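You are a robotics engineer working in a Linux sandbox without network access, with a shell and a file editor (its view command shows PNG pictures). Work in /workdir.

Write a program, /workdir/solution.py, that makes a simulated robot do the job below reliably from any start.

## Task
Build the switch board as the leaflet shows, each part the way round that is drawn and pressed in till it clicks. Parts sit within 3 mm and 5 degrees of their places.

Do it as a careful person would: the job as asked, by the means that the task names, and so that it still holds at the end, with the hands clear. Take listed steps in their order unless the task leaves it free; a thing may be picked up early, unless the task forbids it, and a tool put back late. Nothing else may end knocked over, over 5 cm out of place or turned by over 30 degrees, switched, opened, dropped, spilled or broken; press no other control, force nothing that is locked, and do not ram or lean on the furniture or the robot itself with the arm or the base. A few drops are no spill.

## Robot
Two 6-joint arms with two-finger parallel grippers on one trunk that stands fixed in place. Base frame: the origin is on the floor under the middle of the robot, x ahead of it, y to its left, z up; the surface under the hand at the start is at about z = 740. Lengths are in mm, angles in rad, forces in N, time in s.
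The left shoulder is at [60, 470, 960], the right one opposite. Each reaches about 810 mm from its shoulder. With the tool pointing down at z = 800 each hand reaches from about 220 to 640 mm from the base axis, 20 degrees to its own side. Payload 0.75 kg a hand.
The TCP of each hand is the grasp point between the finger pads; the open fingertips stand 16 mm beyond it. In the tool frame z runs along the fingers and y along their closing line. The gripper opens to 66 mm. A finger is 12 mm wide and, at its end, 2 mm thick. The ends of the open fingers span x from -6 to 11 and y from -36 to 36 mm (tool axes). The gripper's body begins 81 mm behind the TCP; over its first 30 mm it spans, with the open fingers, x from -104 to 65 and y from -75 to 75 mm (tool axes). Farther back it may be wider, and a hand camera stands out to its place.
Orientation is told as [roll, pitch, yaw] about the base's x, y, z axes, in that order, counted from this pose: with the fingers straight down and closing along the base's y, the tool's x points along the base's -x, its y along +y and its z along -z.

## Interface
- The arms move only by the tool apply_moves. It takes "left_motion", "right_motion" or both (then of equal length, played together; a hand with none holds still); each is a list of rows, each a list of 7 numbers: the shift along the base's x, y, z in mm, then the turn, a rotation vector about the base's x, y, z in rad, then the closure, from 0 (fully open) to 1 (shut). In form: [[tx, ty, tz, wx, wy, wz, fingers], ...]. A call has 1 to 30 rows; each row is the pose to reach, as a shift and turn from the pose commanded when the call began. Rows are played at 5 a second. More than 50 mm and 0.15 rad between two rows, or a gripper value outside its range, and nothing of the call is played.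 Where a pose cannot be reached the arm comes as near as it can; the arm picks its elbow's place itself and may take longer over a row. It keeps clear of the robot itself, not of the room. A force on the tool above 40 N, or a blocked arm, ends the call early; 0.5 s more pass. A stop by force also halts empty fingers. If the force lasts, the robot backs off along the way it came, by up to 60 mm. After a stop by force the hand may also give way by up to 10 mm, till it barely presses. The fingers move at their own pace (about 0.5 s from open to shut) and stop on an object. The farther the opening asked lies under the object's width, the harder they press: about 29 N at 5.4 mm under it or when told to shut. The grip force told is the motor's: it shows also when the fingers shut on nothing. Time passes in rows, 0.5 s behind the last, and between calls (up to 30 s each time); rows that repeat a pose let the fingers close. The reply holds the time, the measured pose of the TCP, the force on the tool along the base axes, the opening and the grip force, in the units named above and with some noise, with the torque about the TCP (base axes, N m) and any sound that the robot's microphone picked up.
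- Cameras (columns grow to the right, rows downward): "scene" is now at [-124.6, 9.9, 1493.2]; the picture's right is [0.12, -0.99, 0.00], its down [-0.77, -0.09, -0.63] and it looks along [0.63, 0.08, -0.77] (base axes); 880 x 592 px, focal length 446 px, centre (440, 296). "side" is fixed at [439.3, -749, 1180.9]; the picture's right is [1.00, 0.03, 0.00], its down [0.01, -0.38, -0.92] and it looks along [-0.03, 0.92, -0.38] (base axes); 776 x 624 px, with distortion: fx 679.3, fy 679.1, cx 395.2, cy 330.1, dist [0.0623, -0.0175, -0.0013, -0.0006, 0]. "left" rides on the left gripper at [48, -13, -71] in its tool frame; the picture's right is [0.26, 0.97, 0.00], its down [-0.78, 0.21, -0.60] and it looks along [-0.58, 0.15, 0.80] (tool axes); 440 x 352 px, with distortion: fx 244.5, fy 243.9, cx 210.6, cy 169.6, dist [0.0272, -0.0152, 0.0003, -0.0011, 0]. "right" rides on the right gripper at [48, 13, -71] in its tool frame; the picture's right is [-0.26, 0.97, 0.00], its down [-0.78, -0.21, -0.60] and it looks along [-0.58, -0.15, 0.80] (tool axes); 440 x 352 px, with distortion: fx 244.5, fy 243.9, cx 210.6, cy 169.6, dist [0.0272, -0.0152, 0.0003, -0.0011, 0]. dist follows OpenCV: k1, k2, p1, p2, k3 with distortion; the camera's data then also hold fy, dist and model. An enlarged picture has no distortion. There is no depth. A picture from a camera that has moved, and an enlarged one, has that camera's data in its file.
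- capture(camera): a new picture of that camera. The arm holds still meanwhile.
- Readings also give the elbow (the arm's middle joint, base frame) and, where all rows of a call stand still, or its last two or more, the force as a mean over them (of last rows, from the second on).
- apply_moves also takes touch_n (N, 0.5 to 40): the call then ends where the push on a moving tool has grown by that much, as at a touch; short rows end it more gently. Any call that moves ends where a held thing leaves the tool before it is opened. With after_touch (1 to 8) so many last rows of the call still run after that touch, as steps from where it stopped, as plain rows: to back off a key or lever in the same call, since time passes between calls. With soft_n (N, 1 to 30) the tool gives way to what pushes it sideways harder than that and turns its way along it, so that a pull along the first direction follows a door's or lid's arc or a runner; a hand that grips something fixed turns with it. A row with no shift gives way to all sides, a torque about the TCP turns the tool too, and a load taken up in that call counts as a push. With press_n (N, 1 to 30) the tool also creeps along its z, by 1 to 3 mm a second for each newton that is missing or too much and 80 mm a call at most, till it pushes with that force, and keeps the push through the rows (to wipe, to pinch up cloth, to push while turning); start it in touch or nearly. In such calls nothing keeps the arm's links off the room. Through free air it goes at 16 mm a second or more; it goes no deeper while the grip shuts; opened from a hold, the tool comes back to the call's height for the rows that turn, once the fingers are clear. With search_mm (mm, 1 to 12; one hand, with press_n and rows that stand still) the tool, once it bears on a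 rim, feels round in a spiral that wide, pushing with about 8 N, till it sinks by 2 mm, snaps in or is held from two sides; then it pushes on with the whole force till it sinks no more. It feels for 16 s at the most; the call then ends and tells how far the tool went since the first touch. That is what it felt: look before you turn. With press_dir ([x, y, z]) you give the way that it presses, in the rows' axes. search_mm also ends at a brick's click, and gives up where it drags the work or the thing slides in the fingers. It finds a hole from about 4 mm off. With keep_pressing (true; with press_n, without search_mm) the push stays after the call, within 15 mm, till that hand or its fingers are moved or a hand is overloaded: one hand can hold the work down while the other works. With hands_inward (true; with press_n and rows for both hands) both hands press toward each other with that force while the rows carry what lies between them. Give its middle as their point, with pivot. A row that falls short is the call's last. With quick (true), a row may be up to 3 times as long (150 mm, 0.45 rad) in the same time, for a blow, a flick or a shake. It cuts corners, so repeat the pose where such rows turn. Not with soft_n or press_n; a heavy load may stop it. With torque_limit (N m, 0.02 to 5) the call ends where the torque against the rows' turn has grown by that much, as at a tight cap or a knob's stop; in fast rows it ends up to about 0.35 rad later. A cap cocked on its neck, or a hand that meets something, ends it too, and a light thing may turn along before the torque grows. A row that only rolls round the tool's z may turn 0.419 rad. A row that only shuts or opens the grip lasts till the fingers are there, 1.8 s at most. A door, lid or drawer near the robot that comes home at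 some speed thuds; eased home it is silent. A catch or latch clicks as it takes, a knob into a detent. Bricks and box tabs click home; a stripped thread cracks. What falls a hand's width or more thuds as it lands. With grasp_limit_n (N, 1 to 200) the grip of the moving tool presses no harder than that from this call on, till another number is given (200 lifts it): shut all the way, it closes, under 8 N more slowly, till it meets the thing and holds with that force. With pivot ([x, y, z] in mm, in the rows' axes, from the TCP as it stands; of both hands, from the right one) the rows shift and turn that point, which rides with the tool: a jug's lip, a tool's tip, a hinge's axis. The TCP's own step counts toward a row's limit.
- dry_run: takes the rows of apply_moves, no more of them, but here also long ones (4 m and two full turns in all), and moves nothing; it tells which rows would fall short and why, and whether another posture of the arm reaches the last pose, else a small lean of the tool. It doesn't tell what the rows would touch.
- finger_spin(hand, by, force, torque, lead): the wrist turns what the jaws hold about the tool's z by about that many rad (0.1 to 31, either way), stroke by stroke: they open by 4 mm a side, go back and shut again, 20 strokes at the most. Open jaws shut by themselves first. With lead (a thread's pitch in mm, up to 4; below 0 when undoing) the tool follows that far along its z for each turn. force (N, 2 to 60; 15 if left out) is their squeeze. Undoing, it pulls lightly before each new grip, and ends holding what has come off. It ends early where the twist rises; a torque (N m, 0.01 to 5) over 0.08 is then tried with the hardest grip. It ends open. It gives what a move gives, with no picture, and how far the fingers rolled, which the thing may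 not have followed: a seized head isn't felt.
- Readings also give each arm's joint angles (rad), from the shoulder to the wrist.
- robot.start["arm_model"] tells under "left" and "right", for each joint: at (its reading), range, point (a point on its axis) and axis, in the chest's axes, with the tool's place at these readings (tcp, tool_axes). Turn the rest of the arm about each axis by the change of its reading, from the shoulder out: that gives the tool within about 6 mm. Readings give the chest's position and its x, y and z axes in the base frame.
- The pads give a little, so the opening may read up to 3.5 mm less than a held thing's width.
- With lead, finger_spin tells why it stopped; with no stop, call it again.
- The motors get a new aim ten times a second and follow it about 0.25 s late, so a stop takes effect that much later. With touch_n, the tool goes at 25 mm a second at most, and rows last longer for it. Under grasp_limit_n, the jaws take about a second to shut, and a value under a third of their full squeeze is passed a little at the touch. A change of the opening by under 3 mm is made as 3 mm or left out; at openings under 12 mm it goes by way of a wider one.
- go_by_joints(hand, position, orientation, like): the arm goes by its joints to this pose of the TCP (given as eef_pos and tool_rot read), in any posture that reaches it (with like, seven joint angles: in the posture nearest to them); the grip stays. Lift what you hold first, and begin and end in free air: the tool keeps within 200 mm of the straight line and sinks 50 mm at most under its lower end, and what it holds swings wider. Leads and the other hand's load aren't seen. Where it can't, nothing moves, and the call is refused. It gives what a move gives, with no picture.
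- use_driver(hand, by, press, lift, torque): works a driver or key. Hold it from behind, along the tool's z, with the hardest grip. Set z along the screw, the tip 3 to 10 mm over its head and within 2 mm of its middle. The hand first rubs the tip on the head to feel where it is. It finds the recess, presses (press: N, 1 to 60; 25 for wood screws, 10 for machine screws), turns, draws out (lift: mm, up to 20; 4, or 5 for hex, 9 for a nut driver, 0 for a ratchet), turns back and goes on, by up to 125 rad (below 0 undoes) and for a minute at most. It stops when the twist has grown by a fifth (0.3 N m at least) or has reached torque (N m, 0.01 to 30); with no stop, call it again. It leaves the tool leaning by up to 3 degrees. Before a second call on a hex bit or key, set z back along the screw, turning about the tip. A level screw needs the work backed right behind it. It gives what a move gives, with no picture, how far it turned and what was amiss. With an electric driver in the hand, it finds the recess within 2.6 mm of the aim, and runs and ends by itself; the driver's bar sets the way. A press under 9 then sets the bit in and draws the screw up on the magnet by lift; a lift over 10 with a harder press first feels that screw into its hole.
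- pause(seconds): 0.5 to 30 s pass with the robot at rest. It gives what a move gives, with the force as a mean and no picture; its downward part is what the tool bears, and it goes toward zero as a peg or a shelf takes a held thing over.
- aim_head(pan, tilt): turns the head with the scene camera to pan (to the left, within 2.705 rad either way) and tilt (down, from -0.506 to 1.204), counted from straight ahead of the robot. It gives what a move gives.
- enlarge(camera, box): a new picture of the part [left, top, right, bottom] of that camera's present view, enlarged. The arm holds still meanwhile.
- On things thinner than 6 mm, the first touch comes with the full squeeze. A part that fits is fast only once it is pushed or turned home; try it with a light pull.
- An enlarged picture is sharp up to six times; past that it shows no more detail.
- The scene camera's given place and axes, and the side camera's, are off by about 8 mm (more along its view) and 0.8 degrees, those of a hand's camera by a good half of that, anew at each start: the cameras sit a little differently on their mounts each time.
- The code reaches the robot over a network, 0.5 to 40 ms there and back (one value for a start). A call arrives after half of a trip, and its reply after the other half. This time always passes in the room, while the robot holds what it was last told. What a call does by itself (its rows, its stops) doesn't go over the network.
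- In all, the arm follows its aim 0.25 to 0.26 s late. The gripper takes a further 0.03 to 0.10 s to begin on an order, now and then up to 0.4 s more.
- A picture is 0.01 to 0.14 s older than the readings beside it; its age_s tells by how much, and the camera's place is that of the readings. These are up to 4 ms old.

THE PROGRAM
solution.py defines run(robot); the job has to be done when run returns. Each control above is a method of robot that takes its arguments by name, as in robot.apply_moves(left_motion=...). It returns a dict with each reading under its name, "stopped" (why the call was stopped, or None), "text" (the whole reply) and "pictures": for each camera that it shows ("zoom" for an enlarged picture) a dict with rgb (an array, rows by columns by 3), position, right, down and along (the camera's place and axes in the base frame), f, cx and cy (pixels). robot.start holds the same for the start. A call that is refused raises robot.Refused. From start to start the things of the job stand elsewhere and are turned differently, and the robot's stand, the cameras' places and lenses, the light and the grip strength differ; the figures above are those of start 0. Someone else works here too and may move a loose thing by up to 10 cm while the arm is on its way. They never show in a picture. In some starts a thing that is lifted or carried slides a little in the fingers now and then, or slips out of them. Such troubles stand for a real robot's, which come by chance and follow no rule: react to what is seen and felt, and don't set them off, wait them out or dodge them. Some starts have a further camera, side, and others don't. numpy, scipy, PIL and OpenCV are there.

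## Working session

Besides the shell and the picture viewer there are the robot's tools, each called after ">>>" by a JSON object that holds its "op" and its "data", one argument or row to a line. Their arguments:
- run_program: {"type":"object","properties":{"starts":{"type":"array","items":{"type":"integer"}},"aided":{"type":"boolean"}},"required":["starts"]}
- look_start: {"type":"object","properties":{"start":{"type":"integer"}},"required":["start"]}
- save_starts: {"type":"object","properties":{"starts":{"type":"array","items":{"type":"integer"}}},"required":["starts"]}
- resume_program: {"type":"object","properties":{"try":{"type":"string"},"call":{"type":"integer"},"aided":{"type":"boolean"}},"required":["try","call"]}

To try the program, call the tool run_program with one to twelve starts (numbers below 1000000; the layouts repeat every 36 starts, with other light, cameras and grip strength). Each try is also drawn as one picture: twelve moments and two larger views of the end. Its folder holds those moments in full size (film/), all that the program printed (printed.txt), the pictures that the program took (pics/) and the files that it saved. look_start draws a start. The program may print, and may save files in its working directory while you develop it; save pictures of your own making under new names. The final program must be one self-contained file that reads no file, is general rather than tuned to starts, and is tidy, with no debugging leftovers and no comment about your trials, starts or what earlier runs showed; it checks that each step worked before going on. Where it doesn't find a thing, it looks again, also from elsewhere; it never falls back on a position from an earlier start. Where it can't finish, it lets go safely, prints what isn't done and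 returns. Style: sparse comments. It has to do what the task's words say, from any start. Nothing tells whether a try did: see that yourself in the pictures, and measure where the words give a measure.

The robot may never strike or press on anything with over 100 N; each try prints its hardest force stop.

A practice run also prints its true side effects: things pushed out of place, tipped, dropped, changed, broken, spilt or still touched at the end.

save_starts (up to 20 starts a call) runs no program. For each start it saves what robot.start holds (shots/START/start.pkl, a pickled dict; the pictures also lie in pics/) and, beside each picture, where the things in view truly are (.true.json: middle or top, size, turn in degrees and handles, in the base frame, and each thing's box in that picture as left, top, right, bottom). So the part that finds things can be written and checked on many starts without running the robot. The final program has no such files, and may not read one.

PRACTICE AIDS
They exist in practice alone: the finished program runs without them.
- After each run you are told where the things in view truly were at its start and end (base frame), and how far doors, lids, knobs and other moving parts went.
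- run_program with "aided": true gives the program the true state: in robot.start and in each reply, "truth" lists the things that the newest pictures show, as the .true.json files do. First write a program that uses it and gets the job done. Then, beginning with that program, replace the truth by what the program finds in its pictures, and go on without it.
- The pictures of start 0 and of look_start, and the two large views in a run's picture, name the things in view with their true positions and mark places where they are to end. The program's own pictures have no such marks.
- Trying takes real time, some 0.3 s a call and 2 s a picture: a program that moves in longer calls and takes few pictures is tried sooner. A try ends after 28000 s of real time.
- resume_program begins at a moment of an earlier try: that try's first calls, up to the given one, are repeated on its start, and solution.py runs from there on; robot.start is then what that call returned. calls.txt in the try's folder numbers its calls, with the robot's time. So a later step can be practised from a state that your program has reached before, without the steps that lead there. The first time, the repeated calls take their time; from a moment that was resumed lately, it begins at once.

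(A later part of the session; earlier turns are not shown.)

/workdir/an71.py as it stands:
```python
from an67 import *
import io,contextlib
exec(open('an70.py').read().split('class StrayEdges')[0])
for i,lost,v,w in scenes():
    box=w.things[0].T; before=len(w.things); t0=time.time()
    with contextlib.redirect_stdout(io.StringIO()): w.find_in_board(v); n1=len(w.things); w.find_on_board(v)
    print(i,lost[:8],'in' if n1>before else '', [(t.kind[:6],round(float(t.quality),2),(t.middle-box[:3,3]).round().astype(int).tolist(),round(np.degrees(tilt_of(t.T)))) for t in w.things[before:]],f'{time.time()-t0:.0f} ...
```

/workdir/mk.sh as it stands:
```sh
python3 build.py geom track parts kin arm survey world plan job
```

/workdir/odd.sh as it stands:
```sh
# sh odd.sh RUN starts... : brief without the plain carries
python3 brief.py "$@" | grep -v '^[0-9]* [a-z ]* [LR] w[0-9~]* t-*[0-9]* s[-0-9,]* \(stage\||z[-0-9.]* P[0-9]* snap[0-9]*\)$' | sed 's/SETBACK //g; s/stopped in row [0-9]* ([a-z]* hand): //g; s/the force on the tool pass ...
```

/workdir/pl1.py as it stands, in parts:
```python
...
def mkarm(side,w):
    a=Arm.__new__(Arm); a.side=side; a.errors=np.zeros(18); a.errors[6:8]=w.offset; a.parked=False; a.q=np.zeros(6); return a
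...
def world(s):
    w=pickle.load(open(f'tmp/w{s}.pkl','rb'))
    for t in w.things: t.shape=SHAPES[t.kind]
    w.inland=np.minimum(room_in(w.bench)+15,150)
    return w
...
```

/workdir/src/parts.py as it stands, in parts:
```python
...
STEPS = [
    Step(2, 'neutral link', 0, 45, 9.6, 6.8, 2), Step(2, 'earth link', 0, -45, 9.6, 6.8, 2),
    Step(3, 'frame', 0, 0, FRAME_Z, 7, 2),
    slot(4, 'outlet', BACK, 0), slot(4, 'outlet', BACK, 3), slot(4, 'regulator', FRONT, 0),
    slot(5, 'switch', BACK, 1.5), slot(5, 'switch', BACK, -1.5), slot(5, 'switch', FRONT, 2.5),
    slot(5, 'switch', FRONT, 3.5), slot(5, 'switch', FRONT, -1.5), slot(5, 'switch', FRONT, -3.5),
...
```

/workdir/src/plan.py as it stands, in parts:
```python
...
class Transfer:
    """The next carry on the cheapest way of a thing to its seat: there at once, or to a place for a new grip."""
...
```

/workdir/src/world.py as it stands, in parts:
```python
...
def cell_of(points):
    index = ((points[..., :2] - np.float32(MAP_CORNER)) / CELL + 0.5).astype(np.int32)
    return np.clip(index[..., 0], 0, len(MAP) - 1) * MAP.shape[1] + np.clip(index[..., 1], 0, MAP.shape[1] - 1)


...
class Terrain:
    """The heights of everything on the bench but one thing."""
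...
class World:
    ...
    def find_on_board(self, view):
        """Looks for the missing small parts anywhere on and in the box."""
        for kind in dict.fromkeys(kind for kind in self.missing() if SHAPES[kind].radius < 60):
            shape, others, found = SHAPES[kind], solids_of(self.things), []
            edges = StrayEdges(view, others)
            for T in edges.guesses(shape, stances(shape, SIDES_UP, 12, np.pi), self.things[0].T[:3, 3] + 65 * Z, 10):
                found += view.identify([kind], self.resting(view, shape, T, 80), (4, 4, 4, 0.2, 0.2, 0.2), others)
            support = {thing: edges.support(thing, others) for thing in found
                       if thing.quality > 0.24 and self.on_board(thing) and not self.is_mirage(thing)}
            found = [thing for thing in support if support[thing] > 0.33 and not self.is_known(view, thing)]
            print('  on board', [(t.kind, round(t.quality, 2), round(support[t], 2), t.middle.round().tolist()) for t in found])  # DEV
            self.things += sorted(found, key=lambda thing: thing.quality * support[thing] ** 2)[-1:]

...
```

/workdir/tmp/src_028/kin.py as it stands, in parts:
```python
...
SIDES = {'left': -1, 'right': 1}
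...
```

```bash
cd /workdir && export OMP_NUM_THREADS=1 OPENBLAS_NUM_THREADS=1 && cat > pl9.py <<'E'
from pl1 import *
for s in map(int,sys.argv[1:]):
  for flatten in (1,0):
    w=world(s); inl=w.inland; arms=[mkarm(k,w) for k in SIDES]; box=w.things[0]; ds=[]; tot=0; fin=0
    if flatten: w.inland=inl*0+150
    for st in STEPS:
        seat=box.T@st.place; c=[t for t in w.loose if t.kind==st.kind]
        th=min(c,key=lambda t:Transfer(arms,Terrain(w,t),t,seat,st,False).cost)
        for k in range(5):
            t=Transfer(arms,Terrain(w,th),th,seat,st); th.T=t.goal
            if t.final or not np.isfinite(t.cost): break
            ds.append(int(inl.take(cell_of(t.goal[:3,3]))))
        th.T=seat; w.fitted.append(th); fin+=t.cost
    print(s,'old' if flatten else 'new',round(fin,1),sorted(ds),flush=True)
E
python3 pl9.py 14 21 3
```

```text
14 old 28.4 [59, 73, 81, 81, 81, 89, 145, 150, 150]
14 new 28.5 [93, 125, 131, 150, 150, 150, 150, 150, 150]
21 old 13.4 [91, 97, 109]
21 new 13.4 [123, 133, 147]
3 old 6.4 [49, 69, 71, 77]
3 new 6.5 [121, 131, 143, 145]
```

```bash
cd /workdir && export OMP_NUM_THREADS=1 OPENBLAS_NUM_THREADS=1 && sh mk.sh && (python3 an71.py | cut -c1-70 | awk '{printf "%s; ", $0}' > tmp/o1 &  python3 fake.py 5 1 | grep -i "traceback\|error\|SETBACK\|not done\|All parts"; wait); cat tmp/o1; rm -rf tmp/src_030; cp -r src tmp/src_030
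```

```text
not done: [] 0
All parts have clicked in.
0 fuse bas  [('fuse b', 0.57, [40, -59, 70], 19)] 3s; 1 fuse bas in [('fuse b', 0.48, [43, -56, 56], 1)] 0s; 2 knob in [('knob', 0.49, [-46, 0, 76], 1)] 0s; 3 fuse bas  [] 2s; 4 regulato  [('regula', 0.37, [-39, 41, 76], 1)] 4s; 5 fuse car  [] 1s; 7 knob  [('knob', 0.49, [-40, -46, 66], 1)] 2s; 8 fuse bas  [] 2s; 9 fuse car  [('fuse c', 0.3, [-6, 22, 72], 151)] 1s; 11 regulato  [] 3s; 12 switch in [('switch', 0.6, [46, -36, 65], 8)] 2s; 13 switch in [('switch', 0.56, [45, -36, 66], 10)] 2s; 14 neon  [('neon', 0.71, [47, -82, 64], 21)] 2s; 15 earth li  [('earth ', 0.34, [-38, -16, 21], 4)] 1s; 16 fuse car in [('fuse c', 0.5, [45, -57, 72], 2)] 0s; 17 knob  [('knob', 0.26, [-19, -6, 74], 1)] 2s; 18 knob  [('knob', 0.27, [-19, -5, 74], 1)] 2s; 19 knob  [('knob', 0.28, [-19, -6, 75], 2)] 3s; 
```

```bash
cd /workdir && sed -i 's/thing.quality > 0.24 and self.on_board/thing.quality > 0.2 and self.on_board/' src/world.py && sh mk.sh && cp src/world.py tmp/src_030/
```

```text
(no output)
```

>>> {"op": "run_program", "data": {
  "starts": [73,74,75,76,77,78,79,80]
}}

```text
start 73: the program ran to its end; ended at 1388 s after 989 calls; force stops 0; side effects: none; picture: runs/030_start73/film.png
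truly, at the start (base frame, mm): neutral link middle [327.0, -180.0, 751.0], turned -64.0 degrees; earth link middle [287.0, 117.0, 751.0], turned -91.0 degrees; grid frame middle [585.0, 486.0, 758.0], turned -152.0 degrees; three-pin outlet middle [319.0, 43.0, 754.0], turned 99.0 degrees; three-pin outlet middle [375.0, 242.0, 754.0], turned 21.0 degrees; fan regulator middle [333.0, 623.0, 759.0], turned -19.0 degrees; light switch middle [271.0, 539.0, 756.0], turned -2.0 degrees; light switch middle [600.0, 285.0, 756.0], turned 20.0 degrees; light switch middle [298.0, 412.0, 756.0], turned 28.0 degrees; light switch middle [302.0, 242.0, 756.0], turned 109.0 degrees; light switch middle [398.0, -126.0, 756.0], turned 95.0 degrees; light switch middle [343.0, -259.0, 756.0], turned -141.0 degrees; fuse base middle [354.0, 161.0, 754.0], turned 150.0 degrees; neon indicator middle [339.0, 511.0, 754.0], turned 49.0 degrees; bell push middle [320.0, -86.0, 756.0], turned 172.0 degrees; aerial outlet middle [369.0, 365.0, 757.0], turned -5.0 degrees
truly, at the end (base frame, mm): neutral link middle [505.0, 185.0, 761.0], turned -89.0 degrees; earth link middle [505.0, 95.0, 761.0], turned 90.0 degrees; grid frame middle [505.0, 140.0, 797.0], turned -90.0 degrees; three-pin outlet middle [550.0, 140.0, 793.0], turned -90.0 degrees; three-pin outlet middle [550.0, 208.0, 793.0], turned -90.0 degrees; fan regulator middle [460.0, 140.0, 798.0], turned 90.0 degrees; light switch middle [460.0, 219.0, 795.0], turned -90.0 degrees; light switch middle [550.0, 174.0, 795.0], turned 90.0 degrees; light switch middle [460.0, 196.0, 795.0], turned -90.0 degrees; light switch middle [550.0, 106.0, 795.0], turned -90.0 degrees; light switch middle [460.0, 106.0, 795.0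], turned 90.0 degrees; light switch middle [460.0, 61.0, 795.0], turned 90.0 degrees; fuse base middle [550.0, 84.0, 793.0], turned 90.0 degrees; neon indicator middle [550.0, 61.0, 793.0], turned -90.0 degrees; bell push middle [460.0, 174.0, 795.0], turned 91.0 degrees; aerial outlet middle [460.0, 84.0, 795.0], turned 90.0 degrees
                                                                                                                                                                                                                                                                                                                                                                                                                                                                                                                                                                                                                                                                                                                                                                                                                                                                                                                                                                                                                                                                                                                                                                                                                                                                                                                                                                                                                                                                                                                                                                                                                                                                                                                                                                                                                                                                                                                                                                                                                                                                                                                                               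                                                                                                                                                                                                                                                                                                                                                                                  
MB 338 cpu 100 t 1387.8
not done: [] 0
All parts have clicked in.

start 74: the program ran to its end; ended at 1838 s after 1245 calls; force stops 1, the hardest at 40 N; side effects: none; picture: runs/030_start74/film.png
truly, at the start (base frame, mm): neutral link middle [453.0, -398.0, 751.0], turned -138.0 degrees; earth link middle [413.0, 412.0, 751.0], turned -50.0 degrees; grid frame middle [578.0, 279.0, 758.0], turned -90.0 degrees; three-pin outlet middle [330.0, 72.0, 754.0], turned 161.0 degrees; three-pin outlet middle [358.0, -175.0, 754.0], turned -109.0 degrees; fan regulator middle [346.0, 320.0, 759.0], turned -124.0 degrees; light switch middle [323.0, 426.0, 756.0], turned 79.0 degrees; light switch middle [379.0, -64.0, 756.0], turned -14.0 degrees; light switch middle [331.0, 144.0, 756.0], turned 155.0 degrees; light switch middle [376.0, -401.0, 756.0], turned -86.0 degrees; light switch middle [388.0, -255.0, 756.0], turned -168.0 degrees; light switch middle [444.0, -255.0, 756.0], turned -104.0 degrees; fuse base middle [434.0, 12.0, 754.0], turned -10.0 degrees; neon indicator middle [410.0, 108.0, 754.0], turned 34.0 degrees; bell push middle [501.0, -150.0, 756.0], turned 127.0 degrees; aerial outlet middle [338.0, 224.0, 757.0], turned -85.0 degrees
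truly, at the end (base frame, mm): neutral link middle [554.0, 35.0, 761.0], turned -90.0 degrees; earth link middle [554.0, -55.0, 761.0], turned -90.0 degrees; grid frame middle [554.0, -10.0, 797.0], turned -90.0 degrees; three-pin outlet middle [599.0, 58.0, 793.0], turned -90.0 degrees; three-pin outlet middle [599.0, -10.0, 793.0], turned -90.0 degrees; fan regulator middle [509.0, -10.0, 798.0], turned 90.0 degrees; light switch middle [509.0, 69.0, 795.0], turned -90.0 degrees; light switch middle [509.0, 46.0, 795.0], turned 90.0 degrees; light switch middle [599.0, 24.0, 795.0], turned 90.0 degrees; light switch middle [509.0, -89.0, 795.0], turned 90.0 degrees; light switch middle [599.0, -44.0, 795.0], turned -90.0 degrees; light switch middle [509.0, -44.0, 795.0], turned 90.0 degrees; fuse base middle [599.0, -66.0, 793.0], turned -90.0 degrees; neon indicator middle [599.0, -89.0, 793.0], turned 90.0 degrees; bell push middle [509.0, 24.0, 795.0], turned 90.0 degrees; aerial outlet middle [509.0, -66.0, 795.0], turned 90.0 degrees
                                                                                                                                                                                                                                                                                                                                                                                                                                                                                                                                                                                                                                                                                                                                                                                                                                                                                                                                                                                                                                                                                                                                                                                                                                                                                                                                                                                         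                                                                                                                                                                                                                                                                                                                                                                                                                                                                                                                                                                                                                                                                                                                                                                                                                                                                                                                                                                                                                                                                                                                                        
MB 404 cpu 129 t 1837.9
not done: [] 0
All parts have clicked in.

start 75: the program ran to its end; ended at 1983 s after 1427 calls; force stops 0; side effects: none; picture: runs/030_start75/film.png
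truly, at the start (base frame, mm): neutral link middle [577.0, -156.0, 751.0], turned 177.0 degrees; earth link middle [398.0, 362.0, 751.0], turned -22.0 degrees; grid frame middle [584.0, 323.0, 758.0], turned -23.0 degrees; three-pin outlet middle [299.0, 145.0, 754.0], turned -169.0 degrees; three-pin outlet middle [356.0, -183.0, 754.0], turned -91.0 degrees; fan regulator middle [294.0, 372.0, 759.0], turned 35.0 degrees; light switch middle [329.0, 298.0, 756.0], turned -71.0 degrees; light switch middle [303.0, -106.0, 756.0], turned -65.0 degrees; light switch middle [308.0, 59.0, 756.0], turned -133.0 degrees; light switch middle [505.0, 155.0, 756.0], turned -108.0 degrees; light switch middle [292.0, -373.0, 756.0], turned -16.0 degrees; light switch middle [376.0, -304.0, 756.0], turned 106.0 degrees; fuse base middle [365.0, -24.0, 754.0], turned -19.0 degrees; neon indicator middle [443.0, 150.0, 754.0], turned 93.0 degrees; bell push middle [346.0, -369.0, 756.0], turned -35.0 degrees; aerial outlet middle [298.0, -271.0, 757.0], turned 158.0 degrees
truly, at the end (base frame, mm): neutral link middle [504.0, 36.0, 761.0], turned 90.0 degrees; earth link middle [504.0, -54.0, 761.0], turned 90.0 degrees; grid frame middle [504.0, -9.0, 797.0], turned -90.0 degrees; three-pin outlet middle [550.0, 58.0, 793.0], turned -90.0 degrees; three-pin outlet middle [549.0, -10.0, 793.0], turned -90.0 degrees; fan regulator middle [459.0, -9.0, 798.0], turned 90.0 degrees; light switch middle [550.0, 24.0, 795.0], turned 90.0 degrees; light switch middle [459.0, -43.0, 795.0], turned -90.0 degrees; light switch middle [460.0, 69.0, 795.0], turned 90.0 degrees; light switch middle [460.0, 47.0, 795.0], turned -90.0 degrees; light switch middle [549.0, -43.0, 795.0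], turned 89.0 degrees; light switch middle [459.0, -88.0, 795.0], turned -90.0 degrees; fuse base middle [549.0, -66.0, 793.0], turned 90.0 degrees; neon indicator middle [549.0, -88.0, 793.0], turned -90.0 degrees; bell push middle [460.0, 24.0, 795.0], turned -90.0 degrees; aerial outlet middle [459.0, -66.0, 795.0], turned 90.0 degrees
                                                                                                                                                                                                                                                                                                                                                                                                                                                                                                                                                                                                                                                                                                                                                                                                                                                                                                                                                                                                                                                                                                                                                                                                                                                                                                                                                                                                                                                                                                                                                                                                                                                                                                                                                                                                                                                                                                                                                                                                                                                                                                                                          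                                                                                                                                                                                                                                                                                                                                                                                       
MB 397 cpu 146 t 1982.6
not done: [] 0
All parts have clicked in.

start 76: the program ran to its end; ended at 3012 s after 1963 calls; force stops 3, the hardest at 40 N; side effects: none; picture: runs/030_start76/film.png
truly, at the start (base frame, mm): neutral link middle [354.0, -257.0, 751.0], turned 30.0 degrees; earth link middle [462.0, 284.0, 751.0], turned -88.0 degrees; grid frame middle [580.0, 275.0, 758.0], turned -90.0 degrees; three-pin outlet middle [395.0, 8.0, 754.0], turned -148.0 degrees; three-pin outlet middle [440.0, -289.0, 754.0], turned -102.0 degrees; fan regulator middle [460.0, 427.0, 759.0], turned -64.0 degrees; light switch middle [403.0, 225.0, 756.0], turned -101.0 degrees; light switch middle [352.0, 145.0, 756.0], turned -141.0 degrees; light switch middle [384.0, 393.0, 756.0], turned -165.0 degrees; light switch middle [428.0, 142.0, 756.0], turned -119.0 degrees; light switch middle [390.0, -70.0, 756.0], turned 70.0 degrees; light switch middle [354.0, -333.0, 756.0], turned -162.0 degrees; fuse base middle [389.0, -199.0, 754.0], turned -80.0 degrees; neon indicator middle [345.0, -130.0, 754.0], turned 160.0 degrees; bell push middle [436.0, -411.0, 756.0], turned 61.0 degrees; aerial outlet middle [314.0, 3.0, 757.0], turned -171.0 degrees
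truly, at the end (base frame, mm): neutral link middle [555.0, 35.0, 761.0], turned -90.0 degrees; earth link middle [555.0, -55.0, 761.0], turned 90.0 degrees; grid frame middle [555.0, -10.0, 796.0], turned -90.0 degrees; three-pin outlet middle [600.0, 57.0, 793.0], turned -90.0 degrees; three-pin outlet middle [600.0, -10.0, 793.0], turned -90.0 degrees; fan regulator middle [510.0, -10.0, 798.0], turned 90.0 degrees; light switch middle [510.0, -89.0, 794.0], turned -90.0 degrees; light switch middle [510.0, 69.0, 794.0], turned -90.0 degrees; light switch middle [600.0, 24.0, 794.0], turned 90.0 degrees; light switch middle [510.0, -44.0, 794.0], turned -89.0 degrees; light switch middle [510.0, 46.0, 794.0], turned 90.0 degrees; light switch middle [600.0, -44.0, 794.0], turned -90.0 degrees; fuse base middle [600.0, -66.0, 793.0], turned 90.0 degrees; neon indicator middle [600.0, -89.0, 793.0], turned -90.0 degrees; bell push middle [510.0, 24.0, 794.0], turned -90.0 degrees; aerial outlet middle [510.0, -66.0, 795.0], turned -90.0 degrees
                                                                                                                                                                                                                                                                                                                                                                                                                                                                                                                                                                                                                                                                                                                                                                                                                                                                                                                                                                                                                                                                                                                                                                                                                                                                                                                                                                                      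                                                                                                                                                                                                                                                                                                                                                                                                                                                                                                                                                                                                                                                                                                                                                                                                                                                                                                                                                                                                                                                                                             
MB 613 cpu 345 t 3012.2
not done: ['fuse carrier', 'cover'] 0
Not done, still to be fitted: fuse carrier, cover

start 77: the program ran to its end; ended at 1806 s after 1318 calls; force stops 0; side effects: none; picture: runs/030_start77/film.png
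truly, at the start (base frame, mm): neutral link middle [394.0, 83.0, 751.0], turned 77.0 degrees; earth link middle [394.0, 302.0, 751.0], turned 35.0 degrees; grid frame middle [528.0, 305.0, 758.0], turned -89.0 degrees; three-pin outlet middle [474.0, 487.0, 754.0], turned -26.0 degrees; three-pin outlet middle [322.0, -129.0, 754.0], turned 62.0 degrees; fan regulator middle [396.0, 416.0, 759.0], turned -72.0 degrees; light switch middle [312.0, 193.0, 756.0], turned 39.0 degrees; light switch middle [323.0, -64.0, 756.0], turned -80.0 degrees; light switch middle [303.0, 289.0, 756.0], turned -139.0 degrees; light switch middle [327.0, 1.0, 756.0], turned 36.0 degrees; light switch middle [399.0, -155.0, 756.0], turned 6.0 degrees; light switch middle [365.0, -315.0, 756.0], turned -53.0 degrees; fuse base middle [297.0, -205.0, 754.0], turned -8.0 degrees; neon indicator middle [396.0, 229.0, 754.0], turned 155.0 degrees; bell push middle [289.0, -338.0, 756.0], turned -163.0 degrees; aerial outlet middle [306.0, 80.0, 757.0], turned 3.0 degrees
truly, at the end (base frame, mm): neutral link middle [505.0, 84.0, 761.0], turned 89.0 degrees; earth link middle [505.0, -6.0, 761.0], turned 90.0 degrees; grid frame middle [505.0, 39.0, 797.0], turned -90.0 degrees; three-pin outlet middle [550.0, 39.0, 793.0], turned -90.0 degrees; three-pin outlet middle [550.0, 107.0, 793.0], turned -90.0 degrees; fan regulator middle [460.0, 39.0, 798.0], turned 90.0 degrees; light switch middle [550.0, 73.0, 795.0], turned 90.0 degrees; light switch middle [460.0, 118.0, 795.0], turned -89.0 degrees; light switch middle [550.0, 6.0, 795.0], turned -90.0 degrees; light switch middle [460.0, 96.0, 795.0], turned 90.0 degrees; light switch middle [460.0, 6.0, 795.0], turned 90.0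 degrees; light switch middle [460.0, -39.0, 795.0], turned -90.0 degrees; fuse base middle [550.0, -17.0, 793.0], turned -90.0 degrees; neon indicator middle [550.0, -39.0, 793.0], turned 90.0 degrees; bell push middle [460.0, 73.0, 795.0], turned 90.0 degrees; aerial outlet middle [460.0, -17.0, 795.0], turned 90.0 degrees
                                                                                                                                                                                                                                                                                                                                                                                                                                                                                                                                                                                                                                                                                                                                                                                                                                                                                                                                                                                                                                                                                                                                                                                                                                                                                                                                                                                                                                                                                                                                                                                                                                                                                                                                                                                                                                                                                                                                                                                                                                                                                                                                                         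                                                                                                                                                                                                                                                                                                                                                                        
MB 392 cpu 128 t 1805.9
not done: [] 0
All parts have clicked in.

start 78: the program ran to its end; ended at 2091 s after 1038 calls; force stops 0; side effects: none; picture: runs/030_start78/film.png
truly, at the start (base frame, mm): neutral link middle [328.0, 213.0, 751.0], turned -107.0 degrees; earth link middle [394.0, 203.0, 751.0], turned 1.0 degrees; grid frame middle [609.0, 395.0, 758.0], turned -90.0 degrees; three-pin outlet middle [440.0, 455.0, 754.0], turned 83.0 degrees; three-pin outlet middle [330.0, -71.0, 754.0], turned -169.0 degrees; fan regulator middle [351.0, 445.0, 759.0], turned -19.0 degrees; light switch middle [391.0, 552.0, 756.0], turned 10.0 degrees; light switch middle [354.0, 82.0, 756.0], turned -80.0 degrees; light switch middle [338.0, -11.0, 756.0], turned 68.0 degrees; light switch middle [366.0, -147.0, 756.0], turned -76.0 degrees; light switch middle [399.0, -206.0, 756.0], turned -86.0 degrees; light switch middle [452.0, -123.0, 756.0], turned 29.0 degrees; fuse base middle [398.0, -86.0, 754.0], turned -176.0 degrees; neon indicator middle [399.0, 273.0, 754.0], turned -89.0 degrees; bell push middle [432.0, 71.0, 756.0], turned 179.0 degrees; aerial outlet middle [406.0, 2.0, 757.0], turned -146.0 degrees
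truly, at the end (base frame, mm): neutral link middle [555.0, 135.0, 761.0], turned 90.0 degrees; earth link middle [555.0, 45.0, 761.0], turned -90.0 degrees; grid frame middle [555.0, 90.0, 797.0], turned -90.0 degrees; three-pin outlet middle [609.0, 396.0, 757.0], turned 133.0 degrees; three-pin outlet middle [600.0, 90.0, 793.0], turned -90.0 degrees; fan regulator middle [510.0, 90.0, 798.0], turned 90.0 degrees; light switch middle [391.0, 552.0, 756.0], turned 10.0 degrees; light switch middle [354.0, 82.0, 756.0], turned -80.0 degrees; light switch middle [338.0, -11.0, 756.0], turned 68.0 degrees; light switch middle [366.0, -147.0, 756.0], turned -76.0 degrees; light switch middle [399.0, -206.0, 756.0], turned -86.0 degrees; light switch middle [452.0, -123.0, 756.0], turned 29.0 degrees; fuse base middle [398.0, -86.0, 754.0], turned -176.0 degrees; neon indicator middle [399.0, 273.0, 754.0], turned -89.0 degrees; bell push middle [432.0, 71.0, 756.0], turned 179.0 degrees; aerial outlet middle [406.0, 2.0, 757.0], turned -146.0 degrees
                                                                                                                                                                                                                                                                                                                                                                                                                                                                                                                                                                                                                                                                                                                                                                                                                                                                                                                                                                                                                                                                                                                                                                                                                                                                                                                                                                                   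                                                                                                                                                                                                                                                                                                                                                                                                                                                                                                                                                                                                                                                                                                                                                                                                                                                      
MB 572 cpu 978 t 2090.3
not done: ['outlet', 'switch', 'switch', 'switch', 'switch', 'switch', 'switch', 'fuse base', 'neon', 'aerial outlet', 'bell push', 'fuse carrier', 'knob', 'cover'] 0
Not done, still to be fitted: outlet, switch, switch, switch, switch, switch, switch, fuse base, neon, aerial outlet, bell push, fuse carrier, knob, cover

start 79: the program ran to its end; ended at 1532 s after 1116 calls; force stops 0; side effects: none; picture: runs/030_start79/film.png
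truly, at the start (base frame, mm): neutral link middle [326.0, -371.0, 751.0], turned -24.0 degrees; earth link middle [285.0, -119.0, 751.0], turned 116.0 degrees; grid frame middle [565.0, 44.0, 758.0], turned -85.0 degrees; three-pin outlet middle [371.0, -193.0, 754.0], turned -118.0 degrees; three-pin outlet middle [295.0, -440.0, 754.0], turned -88.0 degrees; fan regulator middle [327.0, 50.0, 759.0], turned 110.0 degrees; light switch middle [400.0, 29.0, 756.0], turned 16.0 degrees; light switch middle [338.0, -599.0, 756.0], turned 165.0 degrees; light switch middle [281.0, 230.0, 756.0], turned 18.0 degrees; light switch middle [313.0, -262.0, 756.0], turned 58.0 degrees; light switch middle [397.0, -654.0, 756.0], turned 98.0 degrees; light switch middle [297.0, -510.0, 756.0], turned -9.0 degrees; fuse base middle [667.0, -302.0, 754.0], turned 21.0 degrees; neon indicator middle [399.0, 97.0, 754.0], turned -168.0 degrees; bell push middle [383.0, -424.0, 756.0], turned -83.0 degrees; aerial outlet middle [394.0, -87.0, 757.0], turned 124.0 degrees
truly, at the end (base frame, mm): neutral link middle [505.0, -215.0, 761.0], turned -90.0 degrees; earth link middle [505.0, -305.0, 761.0], turned 90.0 degrees; grid frame middle [505.0, -260.0, 797.0], turned -90.0 degrees; three-pin outlet middle [550.0, -260.0, 793.0], turned -90.0 degrees; three-pin outlet middle [550.0, -192.0, 793.0], turned -90.0 degrees; fan regulator middle [460.0, -259.0, 798.0], turned -90.0 degrees; light switch middle [460.0, -181.0, 795.0], turned -90.0 degrees; light switch middle [550.0, -293.0, 795.0], turned 90.0 degrees; light switch middle [460.0, -338.0, 795.0], turned 90.0 degrees; light switch middle [550.0, -226.0, 795.0], turned -90.0 degrees; light switch middle [460.0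, -203.0, 795.0], turned -90.0 degrees; light switch middle [460.0, -293.0, 795.0], turned 90.0 degrees; fuse base middle [550.0, -316.0, 793.0], turned 90.0 degrees; neon indicator middle [550.0, -338.0, 793.0], turned -90.0 degrees; bell push middle [460.0, -226.0, 795.0], turned -91.0 degrees; aerial outlet middle [460.0, -316.0, 795.0], turned 90.0 degrees
                                                                                                                                                                                                                                                                                                                                                                                                                                                                                                                                                                                                                                                                                                                                                                                                                                                                                                                                                                                                                                                                                                                                                                                                                                                                                                                                                                                                                                                                                                                                                                                                                                                                                                                                                                                                                                                                                                                                                                                                                                                                                                                     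                                                                                                                                                                                                                                                                                                                                                                                                            
MB 414 cpu 113 t 1531.7
not done: [] 0
All parts have clicked in.

start 80: the program ran to its end; ended at 1601 s after 1192 calls; force stops 0; side effects: none; picture: runs/030_start80/film.png
truly, at the start (base frame, mm): neutral link middle [347.0, 290.0, 751.0], turned 134.0 degrees; earth link middle [411.0, 420.0, 751.0], turned -178.0 degrees; grid frame middle [634.0, 543.0, 758.0], turned 170.0 degrees; three-pin outlet middle [498.0, 356.0, 754.0], turned -132.0 degrees; three-pin outlet middle [354.0, -226.0, 754.0], turned 94.0 degrees; fan regulator middle [391.0, 657.0, 759.0], turned -20.0 degrees; light switch middle [399.0, 371.0, 756.0], turned -74.0 degrees; light switch middle [442.0, 197.0, 756.0], turned 11.0 degrees; light switch middle [363.0, 221.0, 756.0], turned 99.0 degrees; light switch middle [443.0, -55.0, 756.0], turned -70.0 degrees; light switch middle [353.0, -3.0, 756.0], turned 111.0 degrees; light switch middle [368.0, 108.0, 756.0], turned 32.0 degrees; fuse base middle [402.0, 495.0, 754.0], turned 85.0 degrees; neon indicator middle [433.0, 281.0, 754.0], turned 98.0 degrees; bell push middle [426.0, -112.0, 756.0], turned 36.0 degrees; aerial outlet middle [332.0, 357.0, 757.0], turned -58.0 degrees
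truly, at the end (base frame, mm): neutral link middle [555.0, 235.0, 761.0], turned -90.0 degrees; earth link middle [555.0, 145.0, 761.0], turned -90.0 degrees; grid frame middle [555.0, 190.0, 797.0], turned -90.0 degrees; three-pin outlet middle [600.0, 190.0, 793.0], turned -90.0 degrees; three-pin outlet middle [600.0, 257.0, 793.0], turned -90.0 degrees; fan regulator middle [510.0, 190.0, 798.0], turned 90.0 degrees; light switch middle [510.0, 269.0, 795.0], turned -90.0 degrees; light switch middle [510.0, 156.0, 795.0], turned 90.0 degrees; light switch middle [600.0, 224.0, 795.0], turned -90.0 degrees; light switch middle [510.0, 111.0, 795.0], turned -90.0 degrees; light switch middle [600.0, 156.0, 795.0], turned 90.0 degrees; light switch middle [510.0, 246.0, 795.0], turned 90.0 degrees; fuse base middle [600.0, 134.0, 793.0], turned 90.0 degrees; neon indicator middle [600.0, 111.0, 793.0], turned 90.0 degrees; bell push middle [510.0, 224.0, 795.0], turned -90.0 degrees; aerial outlet middle [510.0, 134.0, 795.0], turned 90.0 degrees
                                                                                                                                                                                                                                                                                                                                                                                                                                                                                                                                                                                                                                                                                                                                                                                                                                                                                                                                                                                                                                                                                                                                                                                                                                                                                                                                                                                  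                                                                                                                                                                                                                                                                                                                                                                                                                                                                                                                                                                                                                                                                                                                                                                                                                                                                                                                                                                                                                                                                                                                                               
MB 372 cpu 113 t 1601.2
not done: [] 0
All parts have clicked in.
```

```bash
cd /workdir; ls
```

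```text
an1.py
an10.py
an11.py
an12.py
an13.py
an14.py
an15.py
an16.py
an17.py
an18.py
an19.py
an2.py
an20.py
an21.py
an22.py
an23.py
an24.py
an25.py
an26.py
an27.py
an28.py
an29.py
an3.py
an30.py
an31.py
an32.py
an33.py
an34.py
an35.py
an4.py
an40.py
an41.py
an42.py
an43.py
an44.py
an45.py
an46.py
an47.py
an48.py
an49.py
an5.py
an50.py
an51.py
an52.py
an53.py
an54.py
an55.py
an56.py
an57.py
an58.py
an6.py
an60.py
an61.py
an62.py
an63.py
an64.py
an65.py
an66.py
an67.py
an68.py
an69.py
an7.py
an70.py
an71.py
an72.py
an73.py
an74.py
an75.py
an76.py
an8.py
an9.py
brief.py
build.py
bundle.py
e1.py
ed.py
fake.py
ins.py
lv.py
meas1.py
meas2.py
meas3.py
meas4.py
mem1.py
mk.sh
mkworld.py
odd.sh
pics
pl1.py
pl2.py
pl3.py
pl4.py
pl5.py
pl6.py
pl7.py
pl8.py
pl9.py
prs.py
runs
seg.sh
shots
solution.py
src
start0
sv1.py
sv2.py
sv3.py
sv4.py
tmp
util.py
v1.py
```

```bash
cd /workdir; export OMP_NUM_THREADS=1 OPENBLAS_NUM_THREADS=1; W=230 sh odd.sh 030 76 78
```

```text
== 76
377 outlet R w44 t48 s286,10 |z16.4 |z16.7 |z16. |z17.1 |z17.4 |z18. |z18. |z8.2 P48 snap15
570 outlet L w44 t15 s81,185 stage (held 0.78 [0.2,0.1,2.8,-0.1,-0.1,-0.2])
609 outlet L w44 t48 s115,34 !the held thing left the tool; the com
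636 outlet L w44 t-55 s95,50 !lies [404.9 393.7 763. -21.7 94.9 26.8] !the outlet is not where it was
669 outlet L w44 t-55 s111,9 !lies [406.5 394.2 761.7 56.9 90.8 94.2] !the outlet is not where it was !survey: missing ['outlet'] box [546. -17.] !around left 380 420 missing ['outlet'] !around left 300 200 missing ['outlet'] !aro
905 outlet L w44~ t55 s391,39 stage !lies [403.4 386.4 756.2 49.8 -115. -91.8] (held 0.59 [1.8,0.2,4.3,2.2,28.4,-2.6]) !the place is out of reach with this grip
972 outlet L w44 t-55 s142,8 !lies [390.5 477.4 759.6 54. 80.9 88.4] !the held thing left the tool; the com
1058 outlet L w44 t48 s111,11 !lies [394.3 484.2 761.6 59.7 73. 80.5] (held 0.69 [-0.5,0.2,3.2,-2.4,1.4,-0.9]) |z7.7
1114 regulator L w44 t40 s51,37 |z7.5 P30 snap18 P40 snap15
1211 switch L w22 t-48 s139,20 (held 0.63 [-1.1,-0.1,0.6,-0.4,-4.1,-0.1]) |z7.5 P40 snap12
2010 fuse carrier R w14 t40 s62,32 |z1.7 P40 snap,pop24 P40 P40 !STOP FORCE !the fuse carrier does not click P40 P55 P55 !the fuse carrier does not click
2278 knob R w30 t30 s247,60 |z1.6 P30 snap15 P55 P40 !STOP FORCE P40 !the fuse carrier does not click P62 !STOP FORCE P30 P40 !the fuse carrier does not click P40 P30 P40 !the fuse carrier does not click P40 P55 P62 !the fuse carr
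== 78 !survey: missing ['frame'] box [542. 90.]
143 earth link L w14 t40 s263,23 |z2.4 P30 snap21 !around left 380 420 missing ['frame'] !around left 300 200 missing ['frame'] !around left 460 180 missing ['frame'] !around left 580 220 missing ['frame'] !around left 560 420 mis
391 outlet L w44 t40 s196,29 thud !the held thing left the tool; the com !no way [594.5 396.6 770.2 66.4 -163.8 -3.1] False !no grip takes the outlet to its place !no way [594.5 396.6 770.2 66.4 -163.7 -3.1] False !no grip takes t
864 regulator L w44 t15 s291,52 |z7.4 P15 snap12 !no way [594.5 396.6 770.2 66.4 -163.8 -3.1] False !no grip takes the outlet to its place !survey: missing ['outlet'] box [542. 90.] !around left 380 420 missing ['outlet'] !around 
```

```bash
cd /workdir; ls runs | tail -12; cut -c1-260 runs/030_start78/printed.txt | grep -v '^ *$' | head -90
```

```text
028_start138
028_start69
028_start71
029_start122
030_start73
030_start74
030_start75
030_start76
030_start77
030_start78
030_start79
030_start80
STEP neutral link [ 0. 45.]
survey: missing ['frame'] box [542.  90.]
camera left 0.42
locate left 0.39 950 80 [-15.6  -3.5   1.1] [-2.3  0.5  3.4]
camera left 0.42
locate left 0.39 1484 19 [-1.2  4.9 21. ] [ 0.3 -0.5  0.3]
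locate left 0.33 1027 51 [-1.8  5.3 21.1] [ 0.2 -0.7  0.4]
camera left 0.71
locate left 0.39 1209 19 [ 0.9  2.7 -0.3] [ 0.  -0.5  0.1]
camera right 0.59
locate right 0.71 1085 80 [-10.    1.2  -1.1] [-0.2 -1.9  0.8]
locate right 0.38 1311 19 [-2.7  0.8 -0.4] [-0.1  0.1 -0. ]
locate right 0.55 1102 15 [-0.5 -1.5 -0.4] [-0.3  0.  -0. ]
CARRY neutral link left cost 0.13 w 14 tilt 30 tip 0 [ 0.  0. 11.] spare 162,48 FINAL t 72.1
locate left 0.45 571 20 [-0.4 -0.1  0.3] [-0.1  0.5 -0. ]
 fit neutral link 0.42 [ 0.1  1.4  0.9  0.2 -0.7  0.2]
 at grip [ 0.3 -0.3  0.5  0.1  0.3 -0. ]
 opening 12.7 of 14.0
locate left 0.36 412 13 [-1.1 -0.8 -1. ] [ 0.3 -0.5  0.3]
  held 0.47 [-0.9 -0.1  0.7  0.2  0.1 -0.3] open 12.7
  board 0.26 296 [-0.1 -1.4  0.2 -0.3  0.1  0. ]
   sink [-0.3  0.6  7.9]
   sink [-0.8  0.7  2.8]
   sink [-0.3 -0.2  0.9]
   sink [-0.4 -1.1 -1.3]
   sink [-0.6 -1.  -3.9]
   sink [-0.3 -1.1 -4.2]
   sink [-0.2 -1.3 -4.4]
  there (0, 0) [ 0.2  1.3  2.4  0.3 -0.5 -0. ] low 1.5 True
  let go 10.0
 press left tilt 15 spare 44
locate left 0.32 864 11 [0.2 0.1 0.4] [ 0.2 -0.   0.1]
 fit neutral link 0.45 [ 0.1  0.   0.6  0.3 -1.2 -0.4]
  push 4 [ 0.3 -0.4  0.9  0.2 -0.2  0.3] [ 18.9 -13.4   1.3]
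  push 8 [ 0.2 -0.3  0.4  0.1 -0.1  0. ] [10.4 -9.8 15.6]
  push 12 [ 0.2 -0.2  0.4  0.  -0.1  0.1] [ 1.7 -3.2 17.6]
  push 15 [-0.1  0.1  0.2  0.1  0.   0.1] [-6.2  5.3 17.7]
    heard: snap
  push 18 [-0.9  0.1 -0.2  0.3  0.3  0.2] [-1.3  2.  17.2]
STEP earth link [  0. -45.]
CARRY earth link left cost 0.96 w 14 tilt 40 tip 0 [ -0. -16.  12.] spare 263,23 FINAL t 143.0
locate left 0.44 616 12 [0.1 0.7 0. ] [-0.2 -0.3 -0. ]
 fit earth link 0.45 [-0.2 -1.2 -0.6 -0.5  0.  -0.2]
 at grip [ 0.3  0.7 -0.1 -0.4 -0.9 -0.1]
 opening 12.7 of 14.0
locate left 0.23 760 11 [ 0.9 -0.5 -0.8] [-0.2  0.4 -0.3]
locate left 0.21 787 53 [-1.   1.4  0.1] [-1.5 -1.4 -0. ]
  held 0.35 [-0.7  0.3 -0.7  0.1  0.4 -0. ] open 12.7
  board 0.25 586 [ 0.3 -0.3  0.2 -0.3 -0.1 -0.1]
   sink [ 0.  -0.2  8.4]
   sink [-1.4  0.5  2.8]
   sink [ 0.8 -0.7  0.9]
   sink [ 1.  -1.  -0.5]
   sink [ 1.  -1.1 -0.5]
   sink [ 0.9 -1.1 -0.7]
  push 2.5 [ 0.2 -1.2  1. ]
   sink [ 0.4 -1.2 -inf]
   sink [ 0.5 -1.3 -inf]
  held 0.38 [ 0.1  0.2 -1.2 -0.2  0.2  0.1] open 12.7
  there (0, 0) [-0.4  0.3  2.4  0.4 -0.3  0.3] low 1.5 True
  let go 10.0
 press left tilt 30 spare 45
locate left 0.26 727 11 [ 0.6 -0.4 -0.7] [ 0.  -0.3 -0.3]
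locate left 0.23 663 55 [ 0.6 -0.6 -0.8] [ 0.3 -0.3  0.2]
 fit earth link 0.4 [-0.2  0.2  0.1  0.9  1.3 -0.1]
  push 4 [-0.1 -0.3  1.1 -0.1  0.1  0. ] [ 5.5 -3.6  7.6]
  push 8 [-1.3  0.7  1.1  0.3  0.5  0.1] [-7.7  7.9  9. ]
  push 12 [-1.3  0.5  0.9  0.4  0.6 -0.1] [-4.2  5.2 11.9]
  push 15 [-1.4  1.   0.2  0.6  0.6  0. ] [-6.7  6.5 15.5]
  push 18 [-1.8  1.   0.3  0.5  0.9  0. ] [-6.1  6.3 18. ]
    heard: snap
  push 21 [-2.3  1.3 -0.3  1.   1.  -0.2] [-5.7  8.2 20.1]
STEP frame [0. 0.]
  found []
around left 380 420 missing ['frame']
  found []
around left 300 200 missing ['frame']
  found []
around left 460 180 missing ['frame']
  found []
around left 580 220 missing ['frame']
  found []
around left 560 420 missing []
CARRY frame left cost 0.20 w 11 tilt -30 tip 0 [0. 0. 5.] spare 45,36 FINAL t 247.6
locate left 0.64 838 13 [-0.1 -0.2  0.3] [-0.4 -0.3 -0.1]
 fit frame 0.64 [-0.1  0.1 -0.1  0.1  0.1  0.1]
 at grip [ 0.   0.1  0.4  0.1  0.3 -0.2]
 opening 11.1 of 11.4
locate left 0.33 212 11 [ 2.9  0.7 -1. ] [-0.1  0.8  0. ]
  held 0.6 [ 0.4  0.  -0.1  0.2  0.  -0. ] open 11.1
```

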